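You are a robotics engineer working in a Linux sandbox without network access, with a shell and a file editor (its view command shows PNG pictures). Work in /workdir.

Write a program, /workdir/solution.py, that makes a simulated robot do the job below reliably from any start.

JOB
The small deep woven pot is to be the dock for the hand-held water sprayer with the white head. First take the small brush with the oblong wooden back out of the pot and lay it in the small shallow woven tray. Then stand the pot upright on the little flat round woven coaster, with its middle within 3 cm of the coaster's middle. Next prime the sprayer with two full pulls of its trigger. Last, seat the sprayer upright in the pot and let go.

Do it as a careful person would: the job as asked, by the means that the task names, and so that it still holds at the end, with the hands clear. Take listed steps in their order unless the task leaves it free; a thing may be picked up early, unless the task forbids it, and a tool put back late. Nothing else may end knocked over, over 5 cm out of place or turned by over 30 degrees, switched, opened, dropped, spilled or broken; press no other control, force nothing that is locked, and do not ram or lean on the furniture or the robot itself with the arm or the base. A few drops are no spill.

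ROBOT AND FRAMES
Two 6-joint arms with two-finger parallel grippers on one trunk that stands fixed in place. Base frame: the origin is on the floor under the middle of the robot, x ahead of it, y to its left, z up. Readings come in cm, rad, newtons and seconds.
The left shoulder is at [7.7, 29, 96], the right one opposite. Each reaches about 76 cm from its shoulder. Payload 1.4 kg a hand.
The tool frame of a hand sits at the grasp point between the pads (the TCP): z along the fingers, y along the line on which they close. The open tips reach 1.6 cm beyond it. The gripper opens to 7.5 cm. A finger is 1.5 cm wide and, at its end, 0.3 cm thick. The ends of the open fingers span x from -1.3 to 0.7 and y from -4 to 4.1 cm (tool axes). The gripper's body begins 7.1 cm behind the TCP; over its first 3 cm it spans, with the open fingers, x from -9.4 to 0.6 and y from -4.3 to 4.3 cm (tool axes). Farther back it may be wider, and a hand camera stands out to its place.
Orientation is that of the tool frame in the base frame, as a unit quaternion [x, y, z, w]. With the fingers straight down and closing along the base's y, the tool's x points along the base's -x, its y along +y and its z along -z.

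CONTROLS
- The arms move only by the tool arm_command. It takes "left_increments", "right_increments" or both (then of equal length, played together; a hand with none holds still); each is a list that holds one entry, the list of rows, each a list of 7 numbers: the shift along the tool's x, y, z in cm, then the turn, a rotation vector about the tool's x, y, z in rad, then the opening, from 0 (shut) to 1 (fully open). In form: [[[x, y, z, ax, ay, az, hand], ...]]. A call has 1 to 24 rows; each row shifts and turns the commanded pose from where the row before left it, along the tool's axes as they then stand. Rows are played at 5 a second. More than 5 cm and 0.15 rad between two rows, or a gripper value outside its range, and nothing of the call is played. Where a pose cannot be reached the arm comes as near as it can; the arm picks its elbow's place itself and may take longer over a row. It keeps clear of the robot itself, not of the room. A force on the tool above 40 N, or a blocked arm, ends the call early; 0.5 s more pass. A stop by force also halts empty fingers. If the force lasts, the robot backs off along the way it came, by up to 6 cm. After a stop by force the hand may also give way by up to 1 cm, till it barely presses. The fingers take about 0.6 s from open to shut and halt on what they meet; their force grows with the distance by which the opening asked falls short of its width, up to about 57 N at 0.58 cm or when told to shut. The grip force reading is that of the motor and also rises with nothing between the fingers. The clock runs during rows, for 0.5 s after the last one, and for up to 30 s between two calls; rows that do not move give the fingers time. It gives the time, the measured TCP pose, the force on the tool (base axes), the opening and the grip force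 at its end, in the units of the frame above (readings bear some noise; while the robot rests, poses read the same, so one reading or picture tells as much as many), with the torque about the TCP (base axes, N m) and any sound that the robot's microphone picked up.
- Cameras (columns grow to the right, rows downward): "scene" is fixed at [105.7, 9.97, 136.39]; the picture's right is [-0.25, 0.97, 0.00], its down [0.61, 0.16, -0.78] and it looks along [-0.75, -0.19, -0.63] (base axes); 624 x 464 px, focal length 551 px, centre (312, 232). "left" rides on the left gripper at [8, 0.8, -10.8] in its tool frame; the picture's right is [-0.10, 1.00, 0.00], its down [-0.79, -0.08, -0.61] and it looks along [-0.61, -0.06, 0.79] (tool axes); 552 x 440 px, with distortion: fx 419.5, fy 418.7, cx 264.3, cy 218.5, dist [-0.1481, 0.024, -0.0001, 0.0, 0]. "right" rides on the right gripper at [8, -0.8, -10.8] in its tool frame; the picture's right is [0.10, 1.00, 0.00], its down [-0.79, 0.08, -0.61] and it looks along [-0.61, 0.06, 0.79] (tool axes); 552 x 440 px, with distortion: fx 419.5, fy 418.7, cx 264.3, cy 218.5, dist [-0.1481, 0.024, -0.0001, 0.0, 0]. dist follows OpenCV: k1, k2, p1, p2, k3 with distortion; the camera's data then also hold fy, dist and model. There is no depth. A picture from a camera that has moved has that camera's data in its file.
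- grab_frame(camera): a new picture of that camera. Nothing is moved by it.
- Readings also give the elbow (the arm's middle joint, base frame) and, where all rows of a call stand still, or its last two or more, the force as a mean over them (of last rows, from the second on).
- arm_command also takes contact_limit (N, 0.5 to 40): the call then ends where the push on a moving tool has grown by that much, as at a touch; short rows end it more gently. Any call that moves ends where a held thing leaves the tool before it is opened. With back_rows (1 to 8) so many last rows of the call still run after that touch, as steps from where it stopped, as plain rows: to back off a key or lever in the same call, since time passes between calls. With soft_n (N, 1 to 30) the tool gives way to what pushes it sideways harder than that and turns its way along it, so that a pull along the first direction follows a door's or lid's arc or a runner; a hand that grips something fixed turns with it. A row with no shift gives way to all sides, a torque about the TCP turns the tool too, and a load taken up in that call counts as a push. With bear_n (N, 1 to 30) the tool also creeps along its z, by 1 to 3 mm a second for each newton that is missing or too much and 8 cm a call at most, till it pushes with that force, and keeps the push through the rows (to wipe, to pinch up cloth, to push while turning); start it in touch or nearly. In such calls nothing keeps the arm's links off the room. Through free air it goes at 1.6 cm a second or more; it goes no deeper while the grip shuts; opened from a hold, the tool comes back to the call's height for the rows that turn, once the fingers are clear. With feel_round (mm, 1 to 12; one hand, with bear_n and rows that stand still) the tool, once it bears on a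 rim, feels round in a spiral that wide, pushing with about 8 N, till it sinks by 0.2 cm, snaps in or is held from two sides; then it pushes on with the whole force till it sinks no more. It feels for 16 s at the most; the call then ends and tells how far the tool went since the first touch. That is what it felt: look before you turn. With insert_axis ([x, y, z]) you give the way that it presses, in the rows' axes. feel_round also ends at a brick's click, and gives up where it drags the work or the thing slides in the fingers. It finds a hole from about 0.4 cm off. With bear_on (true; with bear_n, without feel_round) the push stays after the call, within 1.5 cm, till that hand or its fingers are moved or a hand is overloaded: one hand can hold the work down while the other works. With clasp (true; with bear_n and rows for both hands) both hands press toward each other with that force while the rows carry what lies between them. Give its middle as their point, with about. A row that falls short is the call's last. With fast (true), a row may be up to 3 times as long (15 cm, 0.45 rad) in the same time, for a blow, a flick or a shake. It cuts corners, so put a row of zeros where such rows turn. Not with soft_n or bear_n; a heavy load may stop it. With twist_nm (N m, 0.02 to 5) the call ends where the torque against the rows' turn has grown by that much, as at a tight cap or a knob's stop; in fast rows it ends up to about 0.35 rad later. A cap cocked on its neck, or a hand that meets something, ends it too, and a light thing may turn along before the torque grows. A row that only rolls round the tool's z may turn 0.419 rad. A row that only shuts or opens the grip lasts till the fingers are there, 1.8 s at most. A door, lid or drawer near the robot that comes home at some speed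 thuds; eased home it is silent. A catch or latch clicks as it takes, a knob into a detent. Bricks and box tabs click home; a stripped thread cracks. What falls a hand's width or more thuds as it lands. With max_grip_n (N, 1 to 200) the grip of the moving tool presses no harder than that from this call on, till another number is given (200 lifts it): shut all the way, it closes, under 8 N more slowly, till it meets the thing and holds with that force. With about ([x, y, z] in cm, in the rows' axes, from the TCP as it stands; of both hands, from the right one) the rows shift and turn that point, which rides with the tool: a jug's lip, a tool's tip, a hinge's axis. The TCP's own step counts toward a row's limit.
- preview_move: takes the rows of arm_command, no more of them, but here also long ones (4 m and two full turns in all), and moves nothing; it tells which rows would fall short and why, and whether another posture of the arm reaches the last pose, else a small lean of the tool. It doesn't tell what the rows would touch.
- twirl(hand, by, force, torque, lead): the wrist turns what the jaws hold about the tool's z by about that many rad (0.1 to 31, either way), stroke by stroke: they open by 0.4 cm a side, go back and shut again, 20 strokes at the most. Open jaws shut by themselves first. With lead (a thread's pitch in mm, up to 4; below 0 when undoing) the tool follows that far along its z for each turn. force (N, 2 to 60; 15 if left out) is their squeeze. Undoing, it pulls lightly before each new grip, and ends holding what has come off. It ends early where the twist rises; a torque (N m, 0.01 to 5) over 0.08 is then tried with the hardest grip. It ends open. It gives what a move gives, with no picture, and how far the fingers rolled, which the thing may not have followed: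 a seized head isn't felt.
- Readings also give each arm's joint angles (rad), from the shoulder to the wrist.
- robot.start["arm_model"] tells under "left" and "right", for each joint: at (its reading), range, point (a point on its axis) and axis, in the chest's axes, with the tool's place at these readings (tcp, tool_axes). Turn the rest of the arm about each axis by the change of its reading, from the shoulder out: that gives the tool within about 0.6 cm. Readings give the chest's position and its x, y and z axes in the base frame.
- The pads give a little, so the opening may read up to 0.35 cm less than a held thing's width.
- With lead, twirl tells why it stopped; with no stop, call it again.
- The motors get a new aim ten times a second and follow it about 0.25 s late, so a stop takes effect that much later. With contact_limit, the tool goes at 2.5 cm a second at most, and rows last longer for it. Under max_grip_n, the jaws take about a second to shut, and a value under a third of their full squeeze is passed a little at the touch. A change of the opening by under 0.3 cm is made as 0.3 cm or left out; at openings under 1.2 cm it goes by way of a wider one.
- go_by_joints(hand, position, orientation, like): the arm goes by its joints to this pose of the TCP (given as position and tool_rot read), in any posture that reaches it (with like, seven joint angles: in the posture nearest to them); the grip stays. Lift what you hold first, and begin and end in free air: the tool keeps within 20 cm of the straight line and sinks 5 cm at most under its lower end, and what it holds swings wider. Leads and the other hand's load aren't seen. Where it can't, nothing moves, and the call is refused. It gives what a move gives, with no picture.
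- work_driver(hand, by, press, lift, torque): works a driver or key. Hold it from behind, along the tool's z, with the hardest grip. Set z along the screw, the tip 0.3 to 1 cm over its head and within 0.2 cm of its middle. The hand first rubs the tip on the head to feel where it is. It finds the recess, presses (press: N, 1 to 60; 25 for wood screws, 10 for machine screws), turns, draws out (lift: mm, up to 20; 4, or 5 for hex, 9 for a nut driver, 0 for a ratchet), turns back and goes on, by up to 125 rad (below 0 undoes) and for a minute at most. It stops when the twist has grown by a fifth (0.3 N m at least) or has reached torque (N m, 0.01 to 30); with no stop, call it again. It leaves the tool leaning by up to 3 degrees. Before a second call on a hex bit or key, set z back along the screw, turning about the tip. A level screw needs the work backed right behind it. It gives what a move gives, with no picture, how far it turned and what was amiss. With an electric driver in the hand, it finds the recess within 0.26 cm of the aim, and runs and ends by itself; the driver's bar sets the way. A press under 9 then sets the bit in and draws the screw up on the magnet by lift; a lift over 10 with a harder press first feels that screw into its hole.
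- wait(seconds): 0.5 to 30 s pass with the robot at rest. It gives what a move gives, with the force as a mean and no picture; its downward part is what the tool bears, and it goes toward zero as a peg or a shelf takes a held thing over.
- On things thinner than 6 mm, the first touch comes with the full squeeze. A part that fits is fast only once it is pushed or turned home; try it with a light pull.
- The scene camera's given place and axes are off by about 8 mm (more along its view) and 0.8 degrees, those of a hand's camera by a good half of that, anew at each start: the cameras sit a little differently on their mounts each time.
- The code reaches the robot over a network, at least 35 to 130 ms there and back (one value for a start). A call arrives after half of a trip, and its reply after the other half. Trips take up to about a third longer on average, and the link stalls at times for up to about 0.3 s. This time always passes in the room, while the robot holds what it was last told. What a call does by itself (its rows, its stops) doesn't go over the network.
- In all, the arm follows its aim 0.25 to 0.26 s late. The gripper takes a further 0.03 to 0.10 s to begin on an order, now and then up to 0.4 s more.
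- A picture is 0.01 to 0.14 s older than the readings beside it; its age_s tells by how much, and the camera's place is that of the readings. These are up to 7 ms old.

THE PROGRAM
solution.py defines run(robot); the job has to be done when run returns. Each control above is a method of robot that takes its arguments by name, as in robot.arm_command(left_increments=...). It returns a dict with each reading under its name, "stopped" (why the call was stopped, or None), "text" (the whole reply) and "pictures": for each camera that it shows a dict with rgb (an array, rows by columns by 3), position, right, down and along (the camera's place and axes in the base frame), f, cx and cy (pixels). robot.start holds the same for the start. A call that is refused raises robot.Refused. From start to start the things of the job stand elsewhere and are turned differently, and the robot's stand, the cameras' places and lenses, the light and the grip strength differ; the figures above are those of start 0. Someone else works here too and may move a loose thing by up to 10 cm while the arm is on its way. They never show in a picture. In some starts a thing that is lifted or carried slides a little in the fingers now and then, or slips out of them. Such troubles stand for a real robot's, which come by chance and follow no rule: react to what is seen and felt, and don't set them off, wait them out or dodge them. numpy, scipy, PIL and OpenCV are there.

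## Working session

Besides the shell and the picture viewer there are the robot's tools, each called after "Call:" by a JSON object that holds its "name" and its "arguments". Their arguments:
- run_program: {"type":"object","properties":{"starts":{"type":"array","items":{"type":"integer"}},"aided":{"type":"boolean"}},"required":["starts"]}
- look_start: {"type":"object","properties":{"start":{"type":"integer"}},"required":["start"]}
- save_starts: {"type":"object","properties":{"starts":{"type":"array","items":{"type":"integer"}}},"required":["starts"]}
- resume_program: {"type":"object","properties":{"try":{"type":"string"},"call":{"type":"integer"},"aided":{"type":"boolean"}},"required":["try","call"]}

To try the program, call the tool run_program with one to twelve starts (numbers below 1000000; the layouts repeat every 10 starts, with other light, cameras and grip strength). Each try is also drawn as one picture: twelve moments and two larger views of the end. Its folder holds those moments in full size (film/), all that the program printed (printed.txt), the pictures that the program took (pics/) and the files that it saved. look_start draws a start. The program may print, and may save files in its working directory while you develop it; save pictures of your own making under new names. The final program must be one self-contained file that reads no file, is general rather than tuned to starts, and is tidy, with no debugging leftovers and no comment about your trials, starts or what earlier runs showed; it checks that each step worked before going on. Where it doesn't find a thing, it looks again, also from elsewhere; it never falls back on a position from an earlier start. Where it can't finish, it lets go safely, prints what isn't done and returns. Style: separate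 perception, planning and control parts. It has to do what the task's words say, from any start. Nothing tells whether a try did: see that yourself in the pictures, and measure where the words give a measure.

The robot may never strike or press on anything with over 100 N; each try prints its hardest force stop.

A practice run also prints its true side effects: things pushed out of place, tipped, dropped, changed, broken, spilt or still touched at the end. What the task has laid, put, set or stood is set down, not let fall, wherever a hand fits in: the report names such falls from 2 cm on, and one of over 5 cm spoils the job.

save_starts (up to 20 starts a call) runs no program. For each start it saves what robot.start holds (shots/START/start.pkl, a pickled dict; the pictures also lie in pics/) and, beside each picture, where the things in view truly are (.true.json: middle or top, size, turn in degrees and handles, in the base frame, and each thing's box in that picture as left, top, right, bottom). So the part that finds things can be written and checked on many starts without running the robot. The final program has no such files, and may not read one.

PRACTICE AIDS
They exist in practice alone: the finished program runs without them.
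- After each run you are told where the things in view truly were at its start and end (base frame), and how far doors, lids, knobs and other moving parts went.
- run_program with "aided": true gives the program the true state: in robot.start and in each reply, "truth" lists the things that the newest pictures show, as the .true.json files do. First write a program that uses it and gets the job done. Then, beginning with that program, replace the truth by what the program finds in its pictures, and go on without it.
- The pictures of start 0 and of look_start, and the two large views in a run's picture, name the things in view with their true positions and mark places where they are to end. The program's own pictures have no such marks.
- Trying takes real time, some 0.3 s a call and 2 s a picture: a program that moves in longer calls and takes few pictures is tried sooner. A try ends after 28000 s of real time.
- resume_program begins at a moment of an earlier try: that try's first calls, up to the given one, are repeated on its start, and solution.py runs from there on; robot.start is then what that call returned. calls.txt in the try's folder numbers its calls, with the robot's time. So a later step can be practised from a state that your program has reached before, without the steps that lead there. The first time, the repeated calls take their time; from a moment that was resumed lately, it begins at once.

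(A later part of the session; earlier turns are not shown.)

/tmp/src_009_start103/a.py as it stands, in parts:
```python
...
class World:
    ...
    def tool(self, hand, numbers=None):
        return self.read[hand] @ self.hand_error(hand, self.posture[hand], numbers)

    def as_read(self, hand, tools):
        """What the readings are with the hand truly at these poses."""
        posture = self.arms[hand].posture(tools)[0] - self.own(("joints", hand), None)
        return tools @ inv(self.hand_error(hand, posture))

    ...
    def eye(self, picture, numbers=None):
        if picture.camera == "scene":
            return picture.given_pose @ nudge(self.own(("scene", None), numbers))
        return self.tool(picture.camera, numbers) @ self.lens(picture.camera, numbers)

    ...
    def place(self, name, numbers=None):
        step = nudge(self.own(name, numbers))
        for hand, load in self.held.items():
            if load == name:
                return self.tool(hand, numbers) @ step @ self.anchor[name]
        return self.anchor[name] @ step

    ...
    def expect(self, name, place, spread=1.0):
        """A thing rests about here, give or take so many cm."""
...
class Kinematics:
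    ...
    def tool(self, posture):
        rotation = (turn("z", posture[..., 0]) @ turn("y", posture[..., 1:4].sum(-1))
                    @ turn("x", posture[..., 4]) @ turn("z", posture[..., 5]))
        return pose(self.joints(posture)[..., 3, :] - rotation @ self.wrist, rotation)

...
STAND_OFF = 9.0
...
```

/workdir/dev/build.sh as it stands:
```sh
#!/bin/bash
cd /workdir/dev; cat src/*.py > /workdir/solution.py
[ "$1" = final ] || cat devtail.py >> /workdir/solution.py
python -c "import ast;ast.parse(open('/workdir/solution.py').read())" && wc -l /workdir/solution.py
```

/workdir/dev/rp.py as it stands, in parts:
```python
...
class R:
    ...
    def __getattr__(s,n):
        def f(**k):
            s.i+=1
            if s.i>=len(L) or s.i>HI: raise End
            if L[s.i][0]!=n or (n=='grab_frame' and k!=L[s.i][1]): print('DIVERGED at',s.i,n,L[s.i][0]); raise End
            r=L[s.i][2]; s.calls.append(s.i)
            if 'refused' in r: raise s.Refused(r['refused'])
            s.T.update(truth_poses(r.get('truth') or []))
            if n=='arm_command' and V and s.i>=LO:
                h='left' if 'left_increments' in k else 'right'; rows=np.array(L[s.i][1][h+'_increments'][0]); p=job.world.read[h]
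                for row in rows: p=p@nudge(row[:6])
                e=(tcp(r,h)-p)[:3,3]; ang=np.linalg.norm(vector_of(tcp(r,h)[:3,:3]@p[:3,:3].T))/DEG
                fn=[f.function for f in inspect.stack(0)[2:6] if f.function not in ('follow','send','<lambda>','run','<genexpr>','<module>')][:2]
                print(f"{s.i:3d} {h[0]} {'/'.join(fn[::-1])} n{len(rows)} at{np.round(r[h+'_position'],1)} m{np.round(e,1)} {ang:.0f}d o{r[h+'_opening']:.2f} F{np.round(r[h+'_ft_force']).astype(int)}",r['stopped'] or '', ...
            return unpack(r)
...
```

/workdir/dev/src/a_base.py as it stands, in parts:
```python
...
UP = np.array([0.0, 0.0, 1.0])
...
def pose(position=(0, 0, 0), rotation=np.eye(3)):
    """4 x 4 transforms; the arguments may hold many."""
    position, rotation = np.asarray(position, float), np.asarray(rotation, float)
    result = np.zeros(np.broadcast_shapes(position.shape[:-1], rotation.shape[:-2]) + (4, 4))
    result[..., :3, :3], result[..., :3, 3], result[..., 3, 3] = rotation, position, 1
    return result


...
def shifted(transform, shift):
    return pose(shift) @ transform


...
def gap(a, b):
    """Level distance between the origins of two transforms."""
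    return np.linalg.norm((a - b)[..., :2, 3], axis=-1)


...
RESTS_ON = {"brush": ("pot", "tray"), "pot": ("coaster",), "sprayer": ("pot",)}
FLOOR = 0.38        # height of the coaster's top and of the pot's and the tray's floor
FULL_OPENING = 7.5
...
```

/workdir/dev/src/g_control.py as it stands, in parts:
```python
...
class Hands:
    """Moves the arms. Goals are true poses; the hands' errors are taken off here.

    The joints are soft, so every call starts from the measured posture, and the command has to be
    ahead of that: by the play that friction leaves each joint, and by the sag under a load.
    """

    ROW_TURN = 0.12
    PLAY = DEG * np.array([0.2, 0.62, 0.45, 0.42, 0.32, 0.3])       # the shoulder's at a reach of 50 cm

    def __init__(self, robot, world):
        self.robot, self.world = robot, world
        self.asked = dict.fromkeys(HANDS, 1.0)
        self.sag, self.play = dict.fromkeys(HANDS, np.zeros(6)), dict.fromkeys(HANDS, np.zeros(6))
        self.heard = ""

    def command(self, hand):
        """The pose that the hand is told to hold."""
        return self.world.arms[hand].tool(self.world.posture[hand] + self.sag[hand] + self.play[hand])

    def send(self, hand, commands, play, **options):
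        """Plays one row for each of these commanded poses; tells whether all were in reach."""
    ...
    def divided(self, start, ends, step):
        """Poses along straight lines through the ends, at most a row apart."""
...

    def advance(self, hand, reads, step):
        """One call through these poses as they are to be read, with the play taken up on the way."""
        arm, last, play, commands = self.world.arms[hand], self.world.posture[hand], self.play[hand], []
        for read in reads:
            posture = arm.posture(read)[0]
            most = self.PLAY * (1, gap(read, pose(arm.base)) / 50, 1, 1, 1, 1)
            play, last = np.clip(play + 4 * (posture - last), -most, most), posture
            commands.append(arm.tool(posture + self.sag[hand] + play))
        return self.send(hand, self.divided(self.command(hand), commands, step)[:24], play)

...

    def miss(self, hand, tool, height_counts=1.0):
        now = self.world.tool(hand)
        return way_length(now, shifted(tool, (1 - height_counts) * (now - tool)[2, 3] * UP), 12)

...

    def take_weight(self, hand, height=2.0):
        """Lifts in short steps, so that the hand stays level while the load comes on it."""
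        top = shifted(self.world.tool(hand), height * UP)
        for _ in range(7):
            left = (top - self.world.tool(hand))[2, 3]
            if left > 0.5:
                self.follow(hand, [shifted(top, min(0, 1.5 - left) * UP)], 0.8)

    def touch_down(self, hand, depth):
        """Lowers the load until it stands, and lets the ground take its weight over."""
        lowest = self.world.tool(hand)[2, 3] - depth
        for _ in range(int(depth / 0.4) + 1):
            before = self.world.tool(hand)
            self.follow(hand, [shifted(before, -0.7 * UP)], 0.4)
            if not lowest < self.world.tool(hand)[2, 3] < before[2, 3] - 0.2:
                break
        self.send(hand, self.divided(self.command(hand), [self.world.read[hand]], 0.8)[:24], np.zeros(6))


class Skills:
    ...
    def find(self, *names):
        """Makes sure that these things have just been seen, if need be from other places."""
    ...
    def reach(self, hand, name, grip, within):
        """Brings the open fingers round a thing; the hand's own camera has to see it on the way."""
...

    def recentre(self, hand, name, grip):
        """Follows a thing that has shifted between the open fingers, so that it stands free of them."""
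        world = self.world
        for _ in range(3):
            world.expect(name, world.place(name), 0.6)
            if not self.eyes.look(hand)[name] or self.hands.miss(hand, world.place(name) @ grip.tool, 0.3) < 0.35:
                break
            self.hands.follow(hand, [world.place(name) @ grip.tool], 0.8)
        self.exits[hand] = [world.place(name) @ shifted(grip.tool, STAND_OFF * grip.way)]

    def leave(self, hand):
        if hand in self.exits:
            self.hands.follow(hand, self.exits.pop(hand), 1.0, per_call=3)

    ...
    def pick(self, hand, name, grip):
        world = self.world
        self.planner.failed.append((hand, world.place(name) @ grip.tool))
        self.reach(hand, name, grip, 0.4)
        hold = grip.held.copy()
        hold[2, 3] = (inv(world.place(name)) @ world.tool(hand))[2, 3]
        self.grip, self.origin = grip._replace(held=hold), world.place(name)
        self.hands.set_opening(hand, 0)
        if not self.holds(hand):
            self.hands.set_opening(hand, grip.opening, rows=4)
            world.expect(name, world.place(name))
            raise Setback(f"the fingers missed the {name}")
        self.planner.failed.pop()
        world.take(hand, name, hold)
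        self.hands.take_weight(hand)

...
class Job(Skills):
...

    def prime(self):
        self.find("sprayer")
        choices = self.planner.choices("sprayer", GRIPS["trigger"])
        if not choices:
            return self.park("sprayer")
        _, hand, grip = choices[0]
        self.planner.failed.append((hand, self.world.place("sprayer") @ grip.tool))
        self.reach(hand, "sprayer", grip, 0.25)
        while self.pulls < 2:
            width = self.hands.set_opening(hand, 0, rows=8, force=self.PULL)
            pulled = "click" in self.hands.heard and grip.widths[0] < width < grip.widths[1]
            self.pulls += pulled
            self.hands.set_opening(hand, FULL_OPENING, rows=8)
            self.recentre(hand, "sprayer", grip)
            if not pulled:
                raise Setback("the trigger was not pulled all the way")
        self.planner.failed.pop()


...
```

View /workdir/view/a.png

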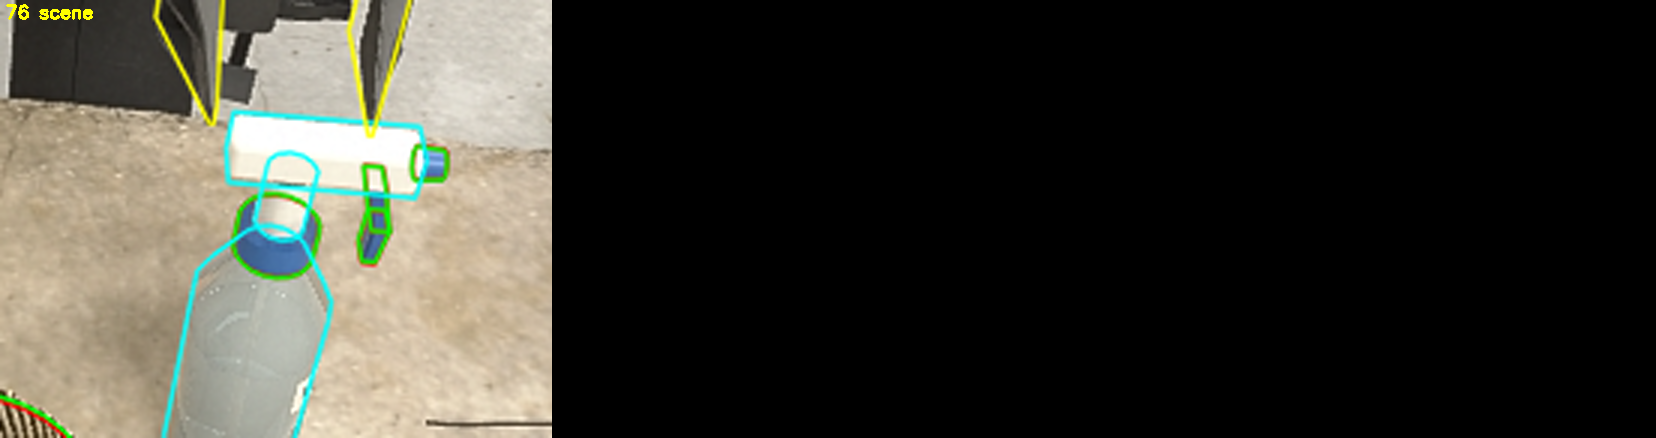

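```bash
cd /workdir/dev; python - <<'E'
s=open('src/g_control.py').read()
a=s.index('    def recentre(self'); b=s.index('    def leave(self')
s=s[:a]+s[b:]
s=s.replace('''            self.recentre(hand, "sprayer", grip)
''','''            # A pull walks the sprayer toward its nozzle; the fingers follow, to leave it standing free.
            world.expect("sprayer", world.place("sprayer") @ pose((0.45, 0, 0)))
            self.hands.follow(hand, [world.place("sprayer") @ grip.tool], 0.8)
            self.exits[hand] = [world.place("sprayer") @ shifted(grip.tool, STAND_OFF * grip.way)]
''')
s=s.replace('''    def prime(self):
        self.find("sprayer")
''','''    def prime(self):
        world = self.world
        self.find("sprayer")
''').replace('self.planner.failed.append((hand, self.world.place("sprayer") @ grip.tool))','self.planner.failed.append((hand, world.place("sprayer") @ grip.tool))')
a=s.index('    def advance(self'); b=s.index('    def miss(self')
s=s[:a]+'''    def advance(self, hand, reads, step, weight=0.0):
        """One call through these poses as they are to be read, taking up the play and a new weight."""
        arm, last, play, commands = self.world.arms[hand], self.world.posture[hand], self.play[hand], []
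        levers = (arm.tool(last + 1e-4 * np.eye(6)) - arm.tool(last))[:, 2, 3] / 1e-4
        sag = self.sag[hand] + weight * levers / self.STIFFNESS
        for read in reads:
            posture = arm.posture(read)[0]
            most = self.PLAY * (1, gap(read, pose(arm.base)) / 50, 1, 1, 1, 1)
            play, last = np.clip(play + 4 * (posture - last), -most, most), posture
            commands.append(arm.tool(posture + sag + play))
        return self.send(hand, self.divided(self.command(hand), commands, step)[:24], play)

    def follow(self, hand, tools, step, per_call=18):
        """Goes through these poses by at most this many cm a row; tells whether all were in reach."""
        way = self.divided(self.world.read[hand], self.world.as_read(hand, np.array(tools)), step)
        return all(self.advance(hand, way[i:i + per_call], 1.1 * step) for i in range(0, len(way), per_call))

'''+s[b:]
a=s.index('    def take_weight(self'); b=s.index('    def touch_down(self')
s=s[:a]+'''    def take_weight(self, hand, weight):
        """Lifts a load clear of the ground, so that the hand stays level while the weight comes on it."""
        start = self.world.read[hand]
        self.advance(hand, [shifted(start, height * UP) for height in (0.7, 1.6, 2.5)], 1.3, weight)

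'''+s[b:]
s=s.replace("self.hands.take_weight(hand)","self.hands.take_weight(hand, WEIGHT[name])")
s=s.replace('''       # the shoulder's at a reach of 50 cm
''','''       # the shoulder's at a reach of 50 cm
    STIFFNESS = np.array([8000, 8000, 8000, 1000, 1000, 1000])      # N cm per rad
''')
open('src/g_control.py','w').write(s)
s=open('src/a_base.py').read()
s=s.replace('''FLOOR = 0.38 ''','''WEIGHT = {"brush": 0.3, "pot": 0.6, "sprayer": 2.9}     # N
FLOOR = 0.38 ''')
open('src/a_base.py','w').write(s)
s=open('rp.py').read()
s=s.replace("inspect.stack(0)[2:6] if f.function not in ('follow',","inspect.stack(0)[2:9] if f.function not in ('follow','advance',")
open('rp.py','w').write(s)
E
./build.sh
```

```text
1412 /workdir/solution.py
```

Call:
{"name": "run_program", "arguments": {"starts": [113,118,111,112,114,115,119,110], "aided": true}}

```text
start 113: the program ran to its end; ended at 179 s after 132 calls; force stops 0; side effects: none; picture: runs/010_start113/film.png
truly, at the start (base frame, cm): small bristle brush middle [48.0, -9.0, 74.1], turned -90.0 degrees; small woven tray middle [50.3, -29.3, 73.1], turned -66.0 degrees; woven pot middle [48.0, -9.0, 75.0], turned -90.0 degrees; woven coaster middle [69.9, -5.9, 72.2], turned -134.0 degrees; trigger of the sprayer middle [61.0, 10.9, 89.1], turned to -0.0 degrees (shut 0.0, open 20.0); water sprayer middle [61.0, 7.0, 79.8], turned -90.0 degrees; woven pot top [48.0, -9.0, 72.3], turned -90.0 degrees; spray head of the water sprayer middle [61.0, 8.7, 83.1], turned -90.0 degrees
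truly, at the end (base frame, cm): small bristle brush middle [50.3, -29.3, 74.1], turned -145.0 degrees; small woven tray middle [50.3, -29.3, 73.1], turned -66.0 degrees; woven pot middle [70.2, -5.8, 75.3], turned -107.0 degrees; woven coaster middle [69.9, -5.9, 72.2], turned -134.0 degrees; trigger of the sprayer middle [72.8, -1.1, 89.9], turned to -0.0 degrees (shut 0.0, open 20.0); water sprayer middle [71.5, -4.8, 80.6], turned -109.0 degrees; whole vine middle [50.1, 41.3, 72.4]; whole vine middle [51.2, 42.0, 72.4]; lid middle [51.0, -59.0, 83.9], turned -90.0 degrees; whole vine middle [51.2, 50.9, 72.4]; wood varnish tin middle [51.0, -59.0, 77.8], turned -90.0 degrees; long whole vine middle [35.3, 67.5, 72.2]
truly, parts that move: trigger of the sprayer turns from 0 (shut) to 20 (open) degrees: -0 at the start, -0 to 20 on the way, -0 at the end
The job is done.

start 118: the program ran to its end; ended at 189 s after 130 calls; force stops 0; side effects: none; picture: runs/010_start118/film.png
truly, at the start (base frame, cm): small bristle brush middle [47.0, 1.9, 74.1], turned -90.0 degrees; small woven tray middle [43.6, -22.7, 73.1], turned -8.0 degrees; woven pot middle [47.0, 1.9, 75.0], turned -90.0 degrees; woven coaster middle [66.3, 2.2, 72.2], turned -152.0 degrees; trigger of the sprayer middle [60.0, 21.8, 89.1], turned to -0.0 degrees (shut 0.0, open 20.0); water sprayer middle [60.0, 17.9, 79.8], turned -90.0 degrees; woven pot top [47.0, 1.9, 72.3], turned -90.0 degrees; spray head of the water sprayer middle [60.0, 19.6, 83.1], turned -90.0 degrees
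truly, at the end (base frame, cm): small bristle brush middle [44.2, -22.8, 74.1], turned -120.0 degrees; small woven tray middle [43.6, -22.7, 73.1], turned -8.0 degrees; woven pot middle [67.3, 2.4, 75.3], turned -120.0 degrees; woven coaster middle [66.3, 2.2, 72.2], turned -152.0 degrees; trigger of the sprayer middle [68.5, 7.3, 89.9], turned to -0.0 degrees (shut 0.0, open 20.0); water sprayer middle [67.3, 3.6, 80.6], turned -108.0 degrees; lid middle [46.0, -54.0, 83.9], turned -90.0 degrees; peeled vine middle [30.6, 52.6, 72.1]; whole vine middle [45.1, 46.3, 72.4]; whole vine middle [46.2, 47.0, 72.4]; wood varnish tin middle [46.0, -54.0, 77.8], turned -90.0 degrees; whole vine middle [46.1, 55.9, 72.4]; whole vine middle [36.3, 61.3, 72.4]; paint brush middle [66.0, -36.1, 72.8], turned 85.0 degrees
truly, parts that move: trigger of the sprayer turns from 0 (shut) to 20 (open) degrees: -0 at the start, -0 to 20 on the way, -0 at the end
The job is done.

start 111: the program ran to its end; ended at 189 s after 136 calls; force stops 0; side effects: none; picture: runs/010_start111/film.png
truly, at the start (base frame, cm): small bristle brush middle [38.1, 1.0, 74.1], turned -90.0 degrees; small woven tray middle [38.0, -25.3, 73.1], turned -1.0 degrees; woven pot middle [38.1, 1.0, 75.0], turned -90.0 degrees; woven coaster middle [61.7, 1.9, 72.2], turned -115.0 degrees; trigger of the sprayer middle [51.1, 20.9, 89.1], turned to -0.0 degrees (shut 0.0, open 20.0); water sprayer middle [51.1, 17.0, 79.8], turned -90.0 degrees; woven pot top [38.1, 1.0, 72.3], turned -90.0 degrees; spray head of the water sprayer middle [51.1, 18.7, 83.1], turned -90.0 degrees
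truly, at the end (base frame, cm): small bristle brush middle [38.4, -25.2, 74.1], turned -139.0 degrees; small woven tray middle [38.0, -25.3, 73.1], turned 0.0 degrees; woven pot middle [62.0, 1.5, 75.3], turned -89.0 degrees; trigger of the sprayer middle [64.3, 5.6, 89.9], turned to -0.0 degrees (shut 0.0, open 20.0); water sprayer middle [63.1, 1.9, 80.6], turned -109.0 degrees; lid middle [46.0, -49.0, 83.9], turned -90.0 degrees; wood varnish tin middle [46.0, -49.0, 77.8], turned -90.0 degrees; whole vine middle [45.1, 51.3, 72.4]; whole vine middle [46.2, 52.0, 72.4]; paint brush middle [57.1, -37.0, 72.8], turned 85.0 degrees
truly, parts that move: trigger of the sprayer turns from 0 (shut) to 20 (open) degrees: -0 at the start, -0 to 20 on the way, -0 at the end
The job is done.

start 112: the program ran to its end; ended at 169 s after 128 calls; force stops 0; side effects: none; picture: runs/010_start112/film.png
truly, at the start (base frame, cm): small bristle brush middle [47.0, -11.8, 74.1], turned -90.0 degrees; small woven tray middle [45.0, -32.4, 73.1], turned 90.0 degrees; woven pot middle [47.0, -11.8, 75.0], turned -90.0 degrees; woven coaster middle [67.9, -13.2, 72.2], turned -130.0 degrees; trigger of the sprayer middle [60.0, 8.1, 89.1], turned to -0.0 degrees (shut 0.0, open 20.0); water sprayer middle [60.0, 4.2, 79.8], turned -90.0 degrees; woven pot top [47.0, -11.8, 72.3], turned -90.0 degrees; spray head of the water sprayer middle [60.0, 5.9, 83.1], turned -90.0 degrees; lid middle [46.0, -49.0, 83.9], turned -90.0 degrees; wood varnish tin middle [46.0, -49.0, 77.8], turned -90.0 degrees
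truly, at the end (base frame, cm): small bristle brush middle [44.8, -32.1, 74.1], turned -143.0 degrees; small woven tray middle [45.0, -32.4, 73.1], turned 90.0 degrees; woven pot middle [68.4, -12.7, 75.3], turned -98.0 degrees; woven coaster middle [67.9, -13.2, 72.2], turned -130.0 degrees; trigger of the sprayer middle [69.9, -8.8, 89.9], turned to -0.0 degrees (shut 0.0, open 20.0); water sprayer middle [69.9, -12.8, 80.6], turned -90.0 degrees; lid middle [46.0, -49.0, 83.9], turned -90.0 degrees; wood varnish tin middle [46.0, -49.0, 77.8], turned -90.0 degrees; whole vine middle [45.1, 51.3, 72.4]; peeled vine middle [30.6, 57.5, 72.1]; whole vine middle [46.2, 52.0, 72.4]; whole vine middle [46.2, 60.9, 72.4]; whole vine middle [36.3, 66.3, 72.4]; paint brush middle [66.0, -49.8, 72.8], turned 85.0 degrees; spray head of the water sprayer middle [69.9, -11.1, 83.9], turned -90.0 degrees
truly, parts that move: trigger of the sprayer turns from 0 (shut) to 20 (open) degrees: -0 at the start, -0 to 20 on the way, -0 at the end
The job is done.

start 114: the program ran to its end; ended at 196 s after 150 calls; force stops 0; side effects: none; picture: runs/010_start114/film.png
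truly, at the start (base frame, cm): small bristle brush middle [47.0, -10.2, 74.1], turned -90.0 degrees; small woven tray middle [39.5, -27.1, 73.1], turned 92.0 degrees; woven pot middle [47.0, -10.2, 75.0], turned -90.0 degrees; woven coaster middle [71.1, -15.9, 72.2], turned 167.0 degrees; trigger of the sprayer middle [60.0, 9.7, 89.1], turned to -0.0 degrees (shut 0.0, open 20.0); water sprayer middle [60.0, 5.8, 79.8], turned -90.0 degrees; woven pot top [47.0, -10.2, 72.3], turned -90.0 degrees; spray head of the water sprayer middle [60.0, 7.5, 83.1], turned -90.0 degrees; lid middle [46.0, -49.0, 83.9], turned -90.0 degrees; wood varnish tin middle [46.0, -49.0, 77.8], turned -90.0 degrees
truly, at the end (base frame, cm): small bristle brush middle [39.4, -27.5, 74.1], turned -49.0 degrees; small woven tray middle [39.5, -27.1, 73.1], turned 92.0 degrees; woven pot middle [71.8, -15.4, 75.3], turned -94.0 degrees; woven coaster middle [71.1, -15.9, 72.2], turned 167.0 degrees; trigger of the sprayer middle [74.2, -12.2, 89.9], turned to -0.0 degrees (shut 0.0, open 20.0); water sprayer middle [72.9, -15.9, 80.6], turned -108.0 degrees; lid middle [46.0, -49.0, 83.9], turned -90.0 degrees; wood varnish tin middle [46.0, -49.0, 77.8], turned -90.0 degrees; whole vine middle [45.1, 51.3, 72.4]; peeled vine middle [30.6, 57.5, 72.1]; whole vine middle [46.2, 52.0, 72.4]; whole vine middle [46.2, 60.9, 72.4]; whole vine middle [36.3, 66.3, 72.4]
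truly, parts that move: trigger of the sprayer turns from 0 (shut) to 20 (open) degrees: -0 at the start, -0 to 20 on the way, -0 at the end
Trying to lay the brush in the tray: the right arm was stopped in row 5 (right hand): the held thing left the tool; the commanded pose is now the measured one
The job is done.

start 115: the program ran to its end; ended at 174 s after 127 calls; force stops 0; side effects: none; picture: runs/010_start115/film.png
truly, at the start (base frame, cm): small bristle brush middle [47.0, 16.5, 74.1], turned -90.0 degrees; small woven tray middle [43.3, -13.7, 73.1], turned -148.0 degrees; woven pot middle [47.0, 16.5, 75.0], turned -90.0 degrees; woven coaster middle [68.6, 13.4, 72.2], turned -164.0 degrees; trigger of the sprayer middle [60.0, 36.4, 89.1], turned to -0.0 degrees (shut 0.0, open 20.0); water sprayer middle [60.0, 32.5, 79.8], turned -90.0 degrees; woven pot top [47.0, 16.5, 72.3], turned -90.0 degrees; spray head of the water sprayer middle [60.0, 34.2, 83.1], turned -90.0 degrees; whole vine middle [45.1, 51.3, 72.4]; whole vine middle [46.2, 52.0, 72.4]; peeled vine middle [30.6, 57.5, 72.1]
truly, at the end (base frame, cm): small bristle brush middle [43.0, -13.8, 74.1], turned -70.0 degrees; small woven tray middle [43.3, -13.7, 73.1], turned -148.0 degrees; woven pot middle [68.8, 13.2, 75.3], turned -100.0 degrees; trigger of the sprayer middle [71.4, 16.7, 89.9], turned to -0.0 degrees (shut 0.0, open 20.0); water sprayer middle [69.6, 13.2, 80.6], turned -118.0 degrees; lid middle [46.0, -49.0, 83.9], turned -90.0 degrees; wood varnish tin middle [46.0, -49.0, 77.8], turned -90.0 degrees; whole vine middle [45.1, 51.3, 72.4]; whole vine middle [46.2, 52.0, 72.4]; peeled vine middle [30.6, 57.5, 72.1]; whole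 vine middle [46.2, 60.9, 72.4]; whole vine middle [36.3, 66.3, 72.4]; paint brush middle [66.0, -21.5, 72.8], turned 85.0 degrees; spray head of the water sprayer middle [70.4, 14.7, 83.9], turned -118.0 degrees
truly, parts that move: trigger of the sprayer turns from 0 (shut) to 20 (open) degrees: -0 at the start, -0 to 20 on the way, -0 at the end
The job is done.

start 119: the program ran to its end; ended at 356 s after 269 calls; force stops 0; side effects: coaster was pushed out of place; picture: runs/010_start119/film.png
truly, at the start (base frame, cm): small bristle brush middle [47.0, -0.6, 74.1], turned -90.0 degrees; small woven tray middle [46.9, -31.9, 73.1], turned -36.0 degrees; woven pot middle [47.0, -0.6, 75.0], turned -90.0 degrees; woven coaster middle [64.7, -1.4, 72.2], turned 11.0 degrees; trigger of the sprayer middle [60.0, 19.3, 89.1], turned to -0.0 degrees (shut 0.0, open 20.0); water sprayer middle [60.0, 15.4, 79.8], turned -90.0 degrees; woven pot top [47.0, -0.6, 72.3], turned -90.0 degrees; spray head of the water sprayer middle [60.0, 17.1, 83.1], turned -90.0 degrees; whole vine middle [45.1, 41.3, 72.4]; whole vine middle [46.2, 42.0, 72.4]; peeled vine middle [30.6, 47.5, 72.1]
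truly, at the end (base frame, cm): small bristle brush middle [47.1, -32.0, 74.1], turned -140.0 degrees; small woven tray middle [46.9, -31.9, 73.1], turned -36.0 degrees; woven pot middle [52.2, 1.2, 75.0], turned -103.0 degrees; woven coaster middle [60.8, 7.5, 72.2], turned -50.0 degrees; trigger of the sprayer middle [41.2, -8.2, 89.1], turned to -0.0 degrees (shut 0.0, open 20.0); water sprayer middle [37.4, -9.2, 79.8], turned -166.0 degrees; woven pot top [52.2, 1.2, 72.3], turned -103.0 degrees; spray head of the water sprayer middle [39.0, -8.8, 83.1], turned -166.0 degrees; lid middle [46.0, -59.0, 83.9], turned -90.0 degrees; wood varnish tin middle [46.0, -59.0, 77.8], turned -90.0 degrees; paint brush middle [66.0, -38.6, 72.8], turned 85.0 degrees
truly, parts that move: trigger of the sprayer turns from 0 (shut) to 20 (open) degrees: -0 at the start, -0 to 20 on the way, -0 at the end
Trying to seat the sprayer in the pot: the sprayer has slipped
Trying to stand the pot on the coaster: the right arm was stopped in row 7 (right hand): the held thing left the tool; the commanded pose is now the measured one
Trying to stand the pot on the coaster: the sprayer has slipped
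Trying to stand the pot on the coaster: the left arm falls short
Trying to stand the pot on the coaster: the left arm falls short
Trying to stand the pot on the coaster: the left arm falls short
Trying to stand the pot on the coaster: the left arm falls short
Trying to stand the pot on the coaster: the left arm falls short
Trying to stand the pot on the coaster: the left arm falls short
Trying to stand the pot on the coaster: the left arm falls short
Trying to stand the pot on the coaster: the left arm falls short
Trying to stand the pot on the coaster: the left arm falls short
Trying to stand the pot on the coaster: the left arm falls short
Withdrawing: the left arm falls short
Not done: stand the pot on the coaster; seat the sprayer in the pot

start 110: the program ran to its end; ended at 166 s after 126 calls; force stops 0; side effects: none; picture: runs/010_start110/film.png
truly, at the start (base frame, cm): small bristle brush middle [39.2, -4.0, 74.1], turned -90.0 degrees; small woven tray middle [37.7, -23.3, 73.1], turned -164.0 degrees; woven pot middle [39.2, -4.0, 75.0], turned -90.0 degrees; woven coaster middle [63.7, -3.6, 72.2], turned 13.0 degrees; trigger of the sprayer middle [52.2, 15.9, 89.1], turned to -0.0 degrees (shut 0.0, open 20.0); water sprayer middle [52.2, 12.0, 79.8], turned -90.0 degrees; woven pot top [39.2, -4.0, 72.3], turned -90.0 degrees; spray head of the water sprayer middle [52.2, 13.7, 83.1], turned -90.0 degrees
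truly, at the end (base frame, cm): small bristle brush middle [37.8, -23.1, 74.1], turned -130.0 degrees; small woven tray middle [37.7, -23.3, 73.1], turned -164.0 degrees; woven pot middle [63.7, -3.3, 75.3], turned -93.0 degrees; trigger of the sprayer middle [66.2, 0.0, 89.9], turned to -0.0 degrees (shut 0.0, open 20.0); water sprayer middle [64.9, -3.7, 80.6], turned -111.0 degrees; lid middle [46.0, -54.0, 83.9], turned -90.0 degrees; whole vine middle [45.1, 46.3, 72.4]; peeled vine middle [30.6, 52.5, 72.1]; whole vine middle [46.2, 47.0, 72.4]; wood varnish tin middle [46.0, -54.0, 77.8], turned -90.0 degrees; whole vine middle [46.2, 55.9, 72.4]; whole vine middle [36.3, 61.3, 72.4]; paint brush middle [58.2, -42.0, 72.8], turned 85.0 degrees
truly, parts that move: trigger of the sprayer turns from 0 (shut) to 20 (open) degrees: -0 at the start, -0 to 20 on the way, -0 at the end
The job is done.
```

```bash
cd /workdir/dev; python pr.py 010 2>&1 | cut -c1-230 | tail; python hz.py 010 2>&1 | tail -40; python rp.py 010_start119 -v -t -r 92,160 2>&1 | cut -c1-200 | tail -100
```

```text
010_start110 r o5.3(+0.3,-0.1 t1 y-1) o7.5(+0.2,+0.0 t0 y+0) o7.5(+0.2,+0.0 t0 y+0) o5.3(+0.5,+0.0 t0 y-1) o7.5(+0.4,+0.1 t0 y+0) o7.5(+0.4,+0.1 t0 y+0) || grip 103 az-31 o3.57 (+0.0,+0.0 t0 y+0) 
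010_start111 r o5.3(+0.2,-0.1 t0 y-2) o7.5(+0.2,+0.0 t0 y+0) o7.5(+0.2,+0.0 t0 y+0) o5.3(+0.4,+0.0 t0 y-1) o7.5(+0.4,+0.1 t0 y+1) o7.5(+0.4,+0.1 t0 y+1) || grip 110 az-35 o3.58 (+0.0,+0.0 t0 y+0) 
010_start112 r o5.3(+0.1,-0.1 t1 y-1) o7.5(+0.2,+0.0 t0 y+0) o7.5(+0.2,+0.0 t0 y+0) o5.3(+0.5,+0.0 t0 y-1) o7.5(+0.3,+0.1 t0 y+1) o7.5(+0.3,+0.1 t0 y+1) || grip 104 az-32 o3.55 (+0.0,+0.0 t0 y+0) 
010_start113 r o5.3(+0.1,+0.0 t1 y-1) o7.5(+0.2,+0.0 t0 y+1) o7.5(+0.2,+0.0 t0 y+1) o5.3(+0.3,+0.0 t0 y+0) o7.5(+0.3,+0.1 t0 y+1) o7.5(+0.3,+0.1 t0 y+1) || grip 107 az-32 o3.56 (+0.0,+0.0 t0 y+0) 
010_start114 r o5.3(+0.4,-0.1 t1 y-1) o7.5(+0.4,+0.0 t0 y+1) o7.5(+0.4,+0.0 t0 y+1) o5.4(+0.8,+0.1 t0 y+0) o7.5(+0.8,+0.1 t0 y+1) o7.5(+0.8,+0.1 t0 y+1) || grip 124 az-40 o3.6 (+0.0,+0.0 t0 y+0) 
010_start115 l o5.3(+0.2,+0.0 t2 y-1) o7.5(+0.3,+0.1 t1 y+0) o7.5(+0.4,+0.1 t0 y+0) o5.4(+0.8,+0.1 t1 y-1) o7.5(+0.7,+0.3 t0 y+2) o7.5(+0.7,+0.3 t0 y+2) || grip 104 az-49 o3.58 (+0.0,+0.0 t0 y+0) 
010_start118 l o5.3(+0.3,+0.0 t1 y-1) o7.5(+0.4,+0.1 t0 y-1) o7.5(+0.4,+0.1 t0 y-1) o5.4(+0.8,+0.1 t1 y-1) o7.5(+0.9,+0.2 t0 y+0) o7.5(+0.9,+0.2 t0 y+0) || grip 105 az-31 o3.56 (+0.1,-0.1 t0 y+0) 
010_start119 l o5.3(+0.4,+0.0 t1 y-1) o7.5(+0.5,+0.1 t0 y+0) o7.5(+0.5,+0.1 t0 y+0) o5.3(+1.1,+0.1 t2 y-1) o7.5(+1.0,+0.2 t0 y+1) o7.5(+1.1,+0.2 t0 y+1) || grip 105 az-32 o3.58 (+0.0,+0.0 t0 y+0) grip 129 az-19 o3.62 (-0.1,+0.1 t7
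010_start110 127 calls
010_start111 137 calls
010_start112 129 calls
010_start113 133 calls
010_start114 151 calls 
   15 stopped in row 5 (right hand): the held thing left the tool; the comma 
   15 brush (was held) moved [-1.1  1.9  0.4] since 14 tilt 1->49 yaw -90.0->-104.0 hand 6 
   39 brush in hand [ 0.1 -0.1  0. ] tilt 47->38 o3.58 foot 83.4 
   40 brush in hand [-0.   0.1 -0.1] tilt 38->29 o3.58 foot 80.4 
   41 brush in hand [-0.2  0.  -0.1] tilt 29->16 o3.58 foot 80.1 
   42 brush in hand [-0.   0.  -0.1] tilt 16->9 o3.58 foot 76.9 
   52 brush (was held) moved [-0.1 -0.4 -0.5] since 51 tilt 7->0 yaw -53.0->-49.0 hand 1 
   86 pot (was held) moved [ 0.2  0.1 -0.7] since 85 tilt 7->0 yaw -94.0->-94.0 hand 6
010_start115 128 calls
010_start118 131 calls
010_start119 270 calls 
   48 pot in hand [ 0.7 -0.1  0.8] tilt 1->4 o0.45 foot 72.6 
   107 sprayer in hand [ 2.7  0.3 -1.3] tilt 1->12 o2.05 foot 72.0 
   109 pot moved [ 1.6 -3.1  0. ] since 108 tilt 0->0 yaw -107.0->-102.0 hand 23 
   110 pot moved [ 2.7 -4.2 -0.1] since 109 tilt 0->2 yaw -102.0->-94.0 hand 23 
   112 pot moved [ 2.6 -2.3 -0.1] since 111 tilt 2->0 yaw -93.0->-102.0 hand 26 
   112 sprayer (was held) moved [ 5.4 -0.4 -5.9] since 111 tilt 12->8 yaw -105.0->-137.0 hand 19 
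   162 stopped in row 7 (right hand): the held thing left the tool; the comma 
   162 sprayer in hand [ 5.3  0.4 -1.5] tilt 0->0 o2.1 foot 72.4 
   179 pot moved [-1.6  0.2  0.1] since 178 tilt 0->0 yaw -102.0->-106.0 hand 20 
   180 pot moved [-4.7  2.   0. ] since 179 tilt 0->0 yaw -106.0->-111.0 hand 22 
   180 coaster moved [-2.  2.  0.] since 179 tilt 0->0 yaw 11.0->0.0 hand 25 
   181 pot moved [-3.7  2.3  0. ] since 180 tilt 0->0 yaw -111.0->-114.0 hand 18
     92s: tra 60/1.00, pot 54/0.90, bru 60/1.00, spr 115/0.93 || tra(-0.6,-0.1) pot(-0.3,-0.5) bru(-0.4,0.1,-1d) spr(-0.3,-0.3,1d)
 93 l watch/go n18 at[47.7 28.8 93.6] m[-0.3 -0.2 -0.1] 1d o7.50 F[ 1  0 -1]   
 94 l watch/go n14 at[30.4 34.8 97. ] m[-0.1  0.2 -0.1] 0d o7.50 F[ 0 -2 -2]   
 95 r reach/go n18 at[ 55.4 -21.   91.4] m[-0.5 -0.2  0.3] 0d o4.35 F[-4 -1  0]   
 96 r reach/go n17 at[54.8  8.3 88. ] m[ 0.4 -0.   0.3] 0d o4.35 F[-5 -2  3]   
 97 r reach/set_opening n2 at[54.8  8.3 88.1] m[-0.  0.  0.] 0d o6.45 F[-4 -2  4]   
     98s: tra 60/1.00, pot 56/0.93, bru 60/1.00, spr 113/0.90 99r: spr 60/0.79 || tra(-0.6,-0.1) pot(-0.4,-0.4) bru(-0.4,0.2,-1d) spr(-0.3,-0.3,-1d)
        right in sprayer: [-8.4  4.5 14.9] az -28 tilt 90 roll 0
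100 r reach/settle n3 at[56.4 11.7 88.2] m[0.1 0.1 0.5] 1d o6.45 F[-6 -4  3]   
     101r: spr 53/0.87 || spr(-0.4,-0.4,-2d)
        right in sprayer: [-4.8  2.4 15.2] az -28 tilt 90 roll -0
102 r reach/settle n2 at[57.1 13.3 87.9] m[ 0.  -0.1  0.1] 1d o6.45 F[-5 -4  3]   
     103r: spr 50/0.79 || spr(-0.4,-0.4,-3d)
        right in sprayer: [-3.1  1.7 15. ] az -29 tilt 90 roll -0
104 r reach/settle n5 at[58.7 16.1 87.7] m[ 0.   0.  -0.1] 0d o6.45 F[-9 -9  4]   
105 r pick/set_opening n2 at[58.7 16.2 87.6] m[ 0.   0.  -0.1] 0d o3.58 F[-3 -3  2]   
106 r pick/take_weight n7 at[58.7 16.1 89.7] m[-0.2 -0.3 -5.7] 7d o3.58 F[ 5  3 -6]   
107 r move/put n5 at[60.  12.2 91.3] m[-0.2  0.5  0.6] 1d o2.05 F[5 4 1]   
108 r move/put n5 at[60.8  9.3 93.7] m[-0.1 -0.1 -0.2] 0d o2.05 F[ 4  2 -5]   
109 r move/put n5 at[62.   4.8 96.1] m[-0.4  0.1 -0.4] 1d o2.05 F[ 4  3 -4]   
110 r move/put n5 at[63.9 -0.6 96.2] m[-0.  -0.1  0. ] 1d o2.05 F[ 4  2 -2]   
111 r move/put n1 at[64.3 -1.4 96.5] m[0.1 0.1 0.9] 1d o2.05 F[ 4  2 -2]   
Trying to seat the sprayer in the pot: the sprayer has slipped
112 r release/set_opening n4 at[64.3 -1.3 97.7] m[0.1 0.1 1.2] 3d o6.55 F[ 1  1 -4]   
113 r release/leave n3 at[62.8 -3.5 99.3] m[ 0.3 -0.2  1.5] 2d o6.55 F[ 6  2 -2]   
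114 r release/leave n5 at[60.6 -5.2 96.8] m[-0.   0.1 -0. ] 0d o6.55 F[ 6  2 -1]   
115 r release/leave n3 at[58.9 -7.5 96.5] m[ 0.1 -0.1  0.1] 0d o6.55 F[ 7  2 -4]   
116 r release/leave n1 at[58.2 -8.2 96.4] m[ 0.  -0.1  0.1] 0d o6.55 F[ 6  2 -2]   
     117s: tra 50/1.00, pot XX 16/0.36, bru 60/1.00, spr XX 53/0.56, pot 47/1.00 118l: tra 14/0.64, pot XX 19/0.49, bru 24/0.63, spr 156/0.92, pot XX 11/0.41 119r:  || tra(-0.7,-0.1) pot(-0.3,-0.5) JU
120 r reach/go n7 at[63.2 -7.1 87.8] m[-0.1 -0.3  0.8] 1d o6.55 F[-5 -3  4]   
121 r reach/set_opening n2 at[63.1 -7.  87.8] m[-0.   0.   0.1] 0d o6.55 F[-2 -1  3]   
     122s: tra 48/1.00, pot 47/1.00, coa 28/0.97, bru 60/1.00, spr 68/0.84 123r: spr 36/0.90 || tra(-0.6,-0.1) pot(-0.3,-0.5) coa(-0.2,-0.2) bru(-0.3,0.2,-1d) spr(0.6,-0.5,1d,t-8)
        right in sprayer: [-9.2  1.1 14.5] az -15 tilt 90 roll -0
124 r reach/settle n3 at[65.4 -4.  88.1] m[ 0.2 -0.2  0.3] 1d o6.55 F[-6 -4  4]   
     125r: spr 31/0.76 || spr(0.7,-0.4,0d,t-8)
        right in sprayer: [-5.7  1.8 14.6] az -20 tilt 89 roll 0
126 r reach/settle n2 at[67.3 -2.8 88.6] m[-0.1 -0.   0.3] 1d o6.55 F[-7 -4  4]   
     127r: spr 28/0.74 || spr(0.7,-0.4,0d,t-8)
        right in sprayer: [-3.5  1.3 15.1] az -20 tilt 90 roll 0
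128 r reach/settle n5 at[70.4 -1.4 88.4] m[-0.   0.1 -0. ] 0d o6.55 F[-6 -4  2]   
129 r pick/set_opening n2 at[70.4 -1.3 88.3] m[-0.   0.  -0.1] 0d o3.62 F[-4 -2  2]   
130 r pick/take_weight n7 at[70.6 -1.4 90.9] m[-0.1 -0.1 -5.3] 7d o3.62 F[ 6  2 -6]   
131 r move/put n6 at[70.5 -1.9 96.5] m[-0.7  0.4 -0.4] 1d o3.62 F[ 8  4 -6]   
132 r move/put n5 at[71.4 -7.  96.4] m[ 0.1 -0.3 -0.5] 1d o3.62 F[ 8  2 -4]   
133 r move/put n5 at[ 72.  -11.1  96.8] m[0.1 0.1 0.3] 1d o3.62 F[ 6  2 -4]   
     134s: tra 17/1.00, pot 45/0.98, coa 60/1.00, spr 48/0.83 135r: spr XX 0/0.00, spr XX 0/0.00 136l: tra 16/0.73, pot XX 16/0.37, coa 41/0.68, bru XX 22/0.58, spr 123/0.95, bru 46/0.77 || tra(-0.5,-
137 r put/settle n3 at[ 71.6 -11.1  97.1] m[ 0.4 -0.3  2. ] 1d o3.62 F[ 1  0 -1]   
138 r move/put n8 at[ 71.6 -10.8  89.7] m[ 0.4  0.1 -0.8] 1d o3.62 F[-9 -2  2]   
139 r move/put n2 at[ 71.7 -11.   89.2] m[-0.1  0.4  0.1] 0d o3.62 F[-6 -1  1]   
140 r put/touch_down n2 at[ 71.7 -11.   88.5] m[ 0.  -0.   0.1] 0d o3.62 F[-7 -1  1]   
141 r put/touch_down n2 at[ 71.8 -11.   88.5] m[0.2 0.1 0.7] 1d o3.62 F[-6 -2  1]   
142 r put/touch_down n4 at[ 71.8 -10.9  88.4] m[ 0.4 -0.   2.4] 5d o3.62 F[-4 -1  2]   
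143 r release/set_opening n4 at[ 71.8 -10.9  88.4] m[0. 0. 0.] 0d o6.53 F[-1 -1  0]   
144 r release/leave n4 at[ 69.5 -11.9  88.5] m[ 0.2  0.2 -0.6] 1d o6.53 F[ 6  2 -4]   
145 r release/leave n4 at[ 66.7 -13.1  88.2] m[-0.1  0.  -0.1] 0d o6.53 F[ 5  2 -4]   
146 r release/leave n3 at[ 64.4 -14.2  88.3] m[ 0.1 -0.   0.1] 1d o6.53 F[ 4  1 -4]   
147 r release/leave n1 at[ 64.1 -14.3  88.3] m[0.6 0.2 0.1] 0d o6.53 F[ 4  2 -4]  REACH 
     148r: spr 34/0.81 || spr(0.4,-0.7,1d)
        right in sprayer: [-9.1  3.  14.5] az -20 tilt 99 roll -2
     149s: tra 28/1.00, pot 52/1.00, coa 60/1.00, bru XX 0/0.00, spr 78/0.81 || tra(-0.5,-0.2) pot(-0.1,-0.5) coa(-0.2,-0.3) spr(-0.2,-0.7,-1d)
     150s: tra 28/1.00, pot 49/1.00, coa 60/1.00, bru XX 0/0.00, spr 78/0.81 || tra(-0.5,-0.2) pot(-0.1,-0.5) coa(-0.2,-0.3) spr(-0.3,-0.7,-1d)
151 l watch/go n4 at[30.4 34.4 97.1] m[0.2 0.1 0.4] 1d o7.50 F[ 0 -1  0]   
152 r reach/go n4 at[ 64.8 -15.3  88.6] m[-0.2 -0.1 -0.1] 1d o6.53 F[-2  0 -2]   
153 r reach/set_opening n2 at[ 64.8 -15.3  88.6] m[0. 0. 0.] 0d o6.53 F[ 0  0 -2]   
     154s: tra 18/1.00, pot 48/1.00, coa 60/1.00, spr 76/0.80 155r: spr 40/1.00 || tra(-0.5,-0.2) pot(-0.0,-0.4) coa(-0.2,-0.2) spr(-0.3,-0.7,-1d)
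        right in sprayer: [-9.4  1.5 14.9] az -10 tilt 91 roll -0
156 r reach/settle n4 at[ 67.7 -13.2  88.5] m[ 0.1 -0.2  1.6] 2d o6.53 F[-8 -2  4]   
     157r: spr 40/1.00 || spr(-0.3,-0.6,-1d)
        right in sprayer: [-6.   0.9 14.9] az -10 tilt 90 roll -0
158 r reach/settle n2 at[ 69.8 -11.9  88.5] m[ 0.1 -0.1  0. ] 0d o6.53 F[-7 -2  3]   
     159r: spr 29/0.76 || spr(-0.3,-0.6,-1d)
        right in sprayer: [-3.5  0.5 14.8] az -10 tilt 90 roll 0
160 r reach/settle n5 at[ 72.5 -10.1  88.5] m[ 0.1 -0.   0. ] 0d o6.53 F[-9 -2  3]   
```

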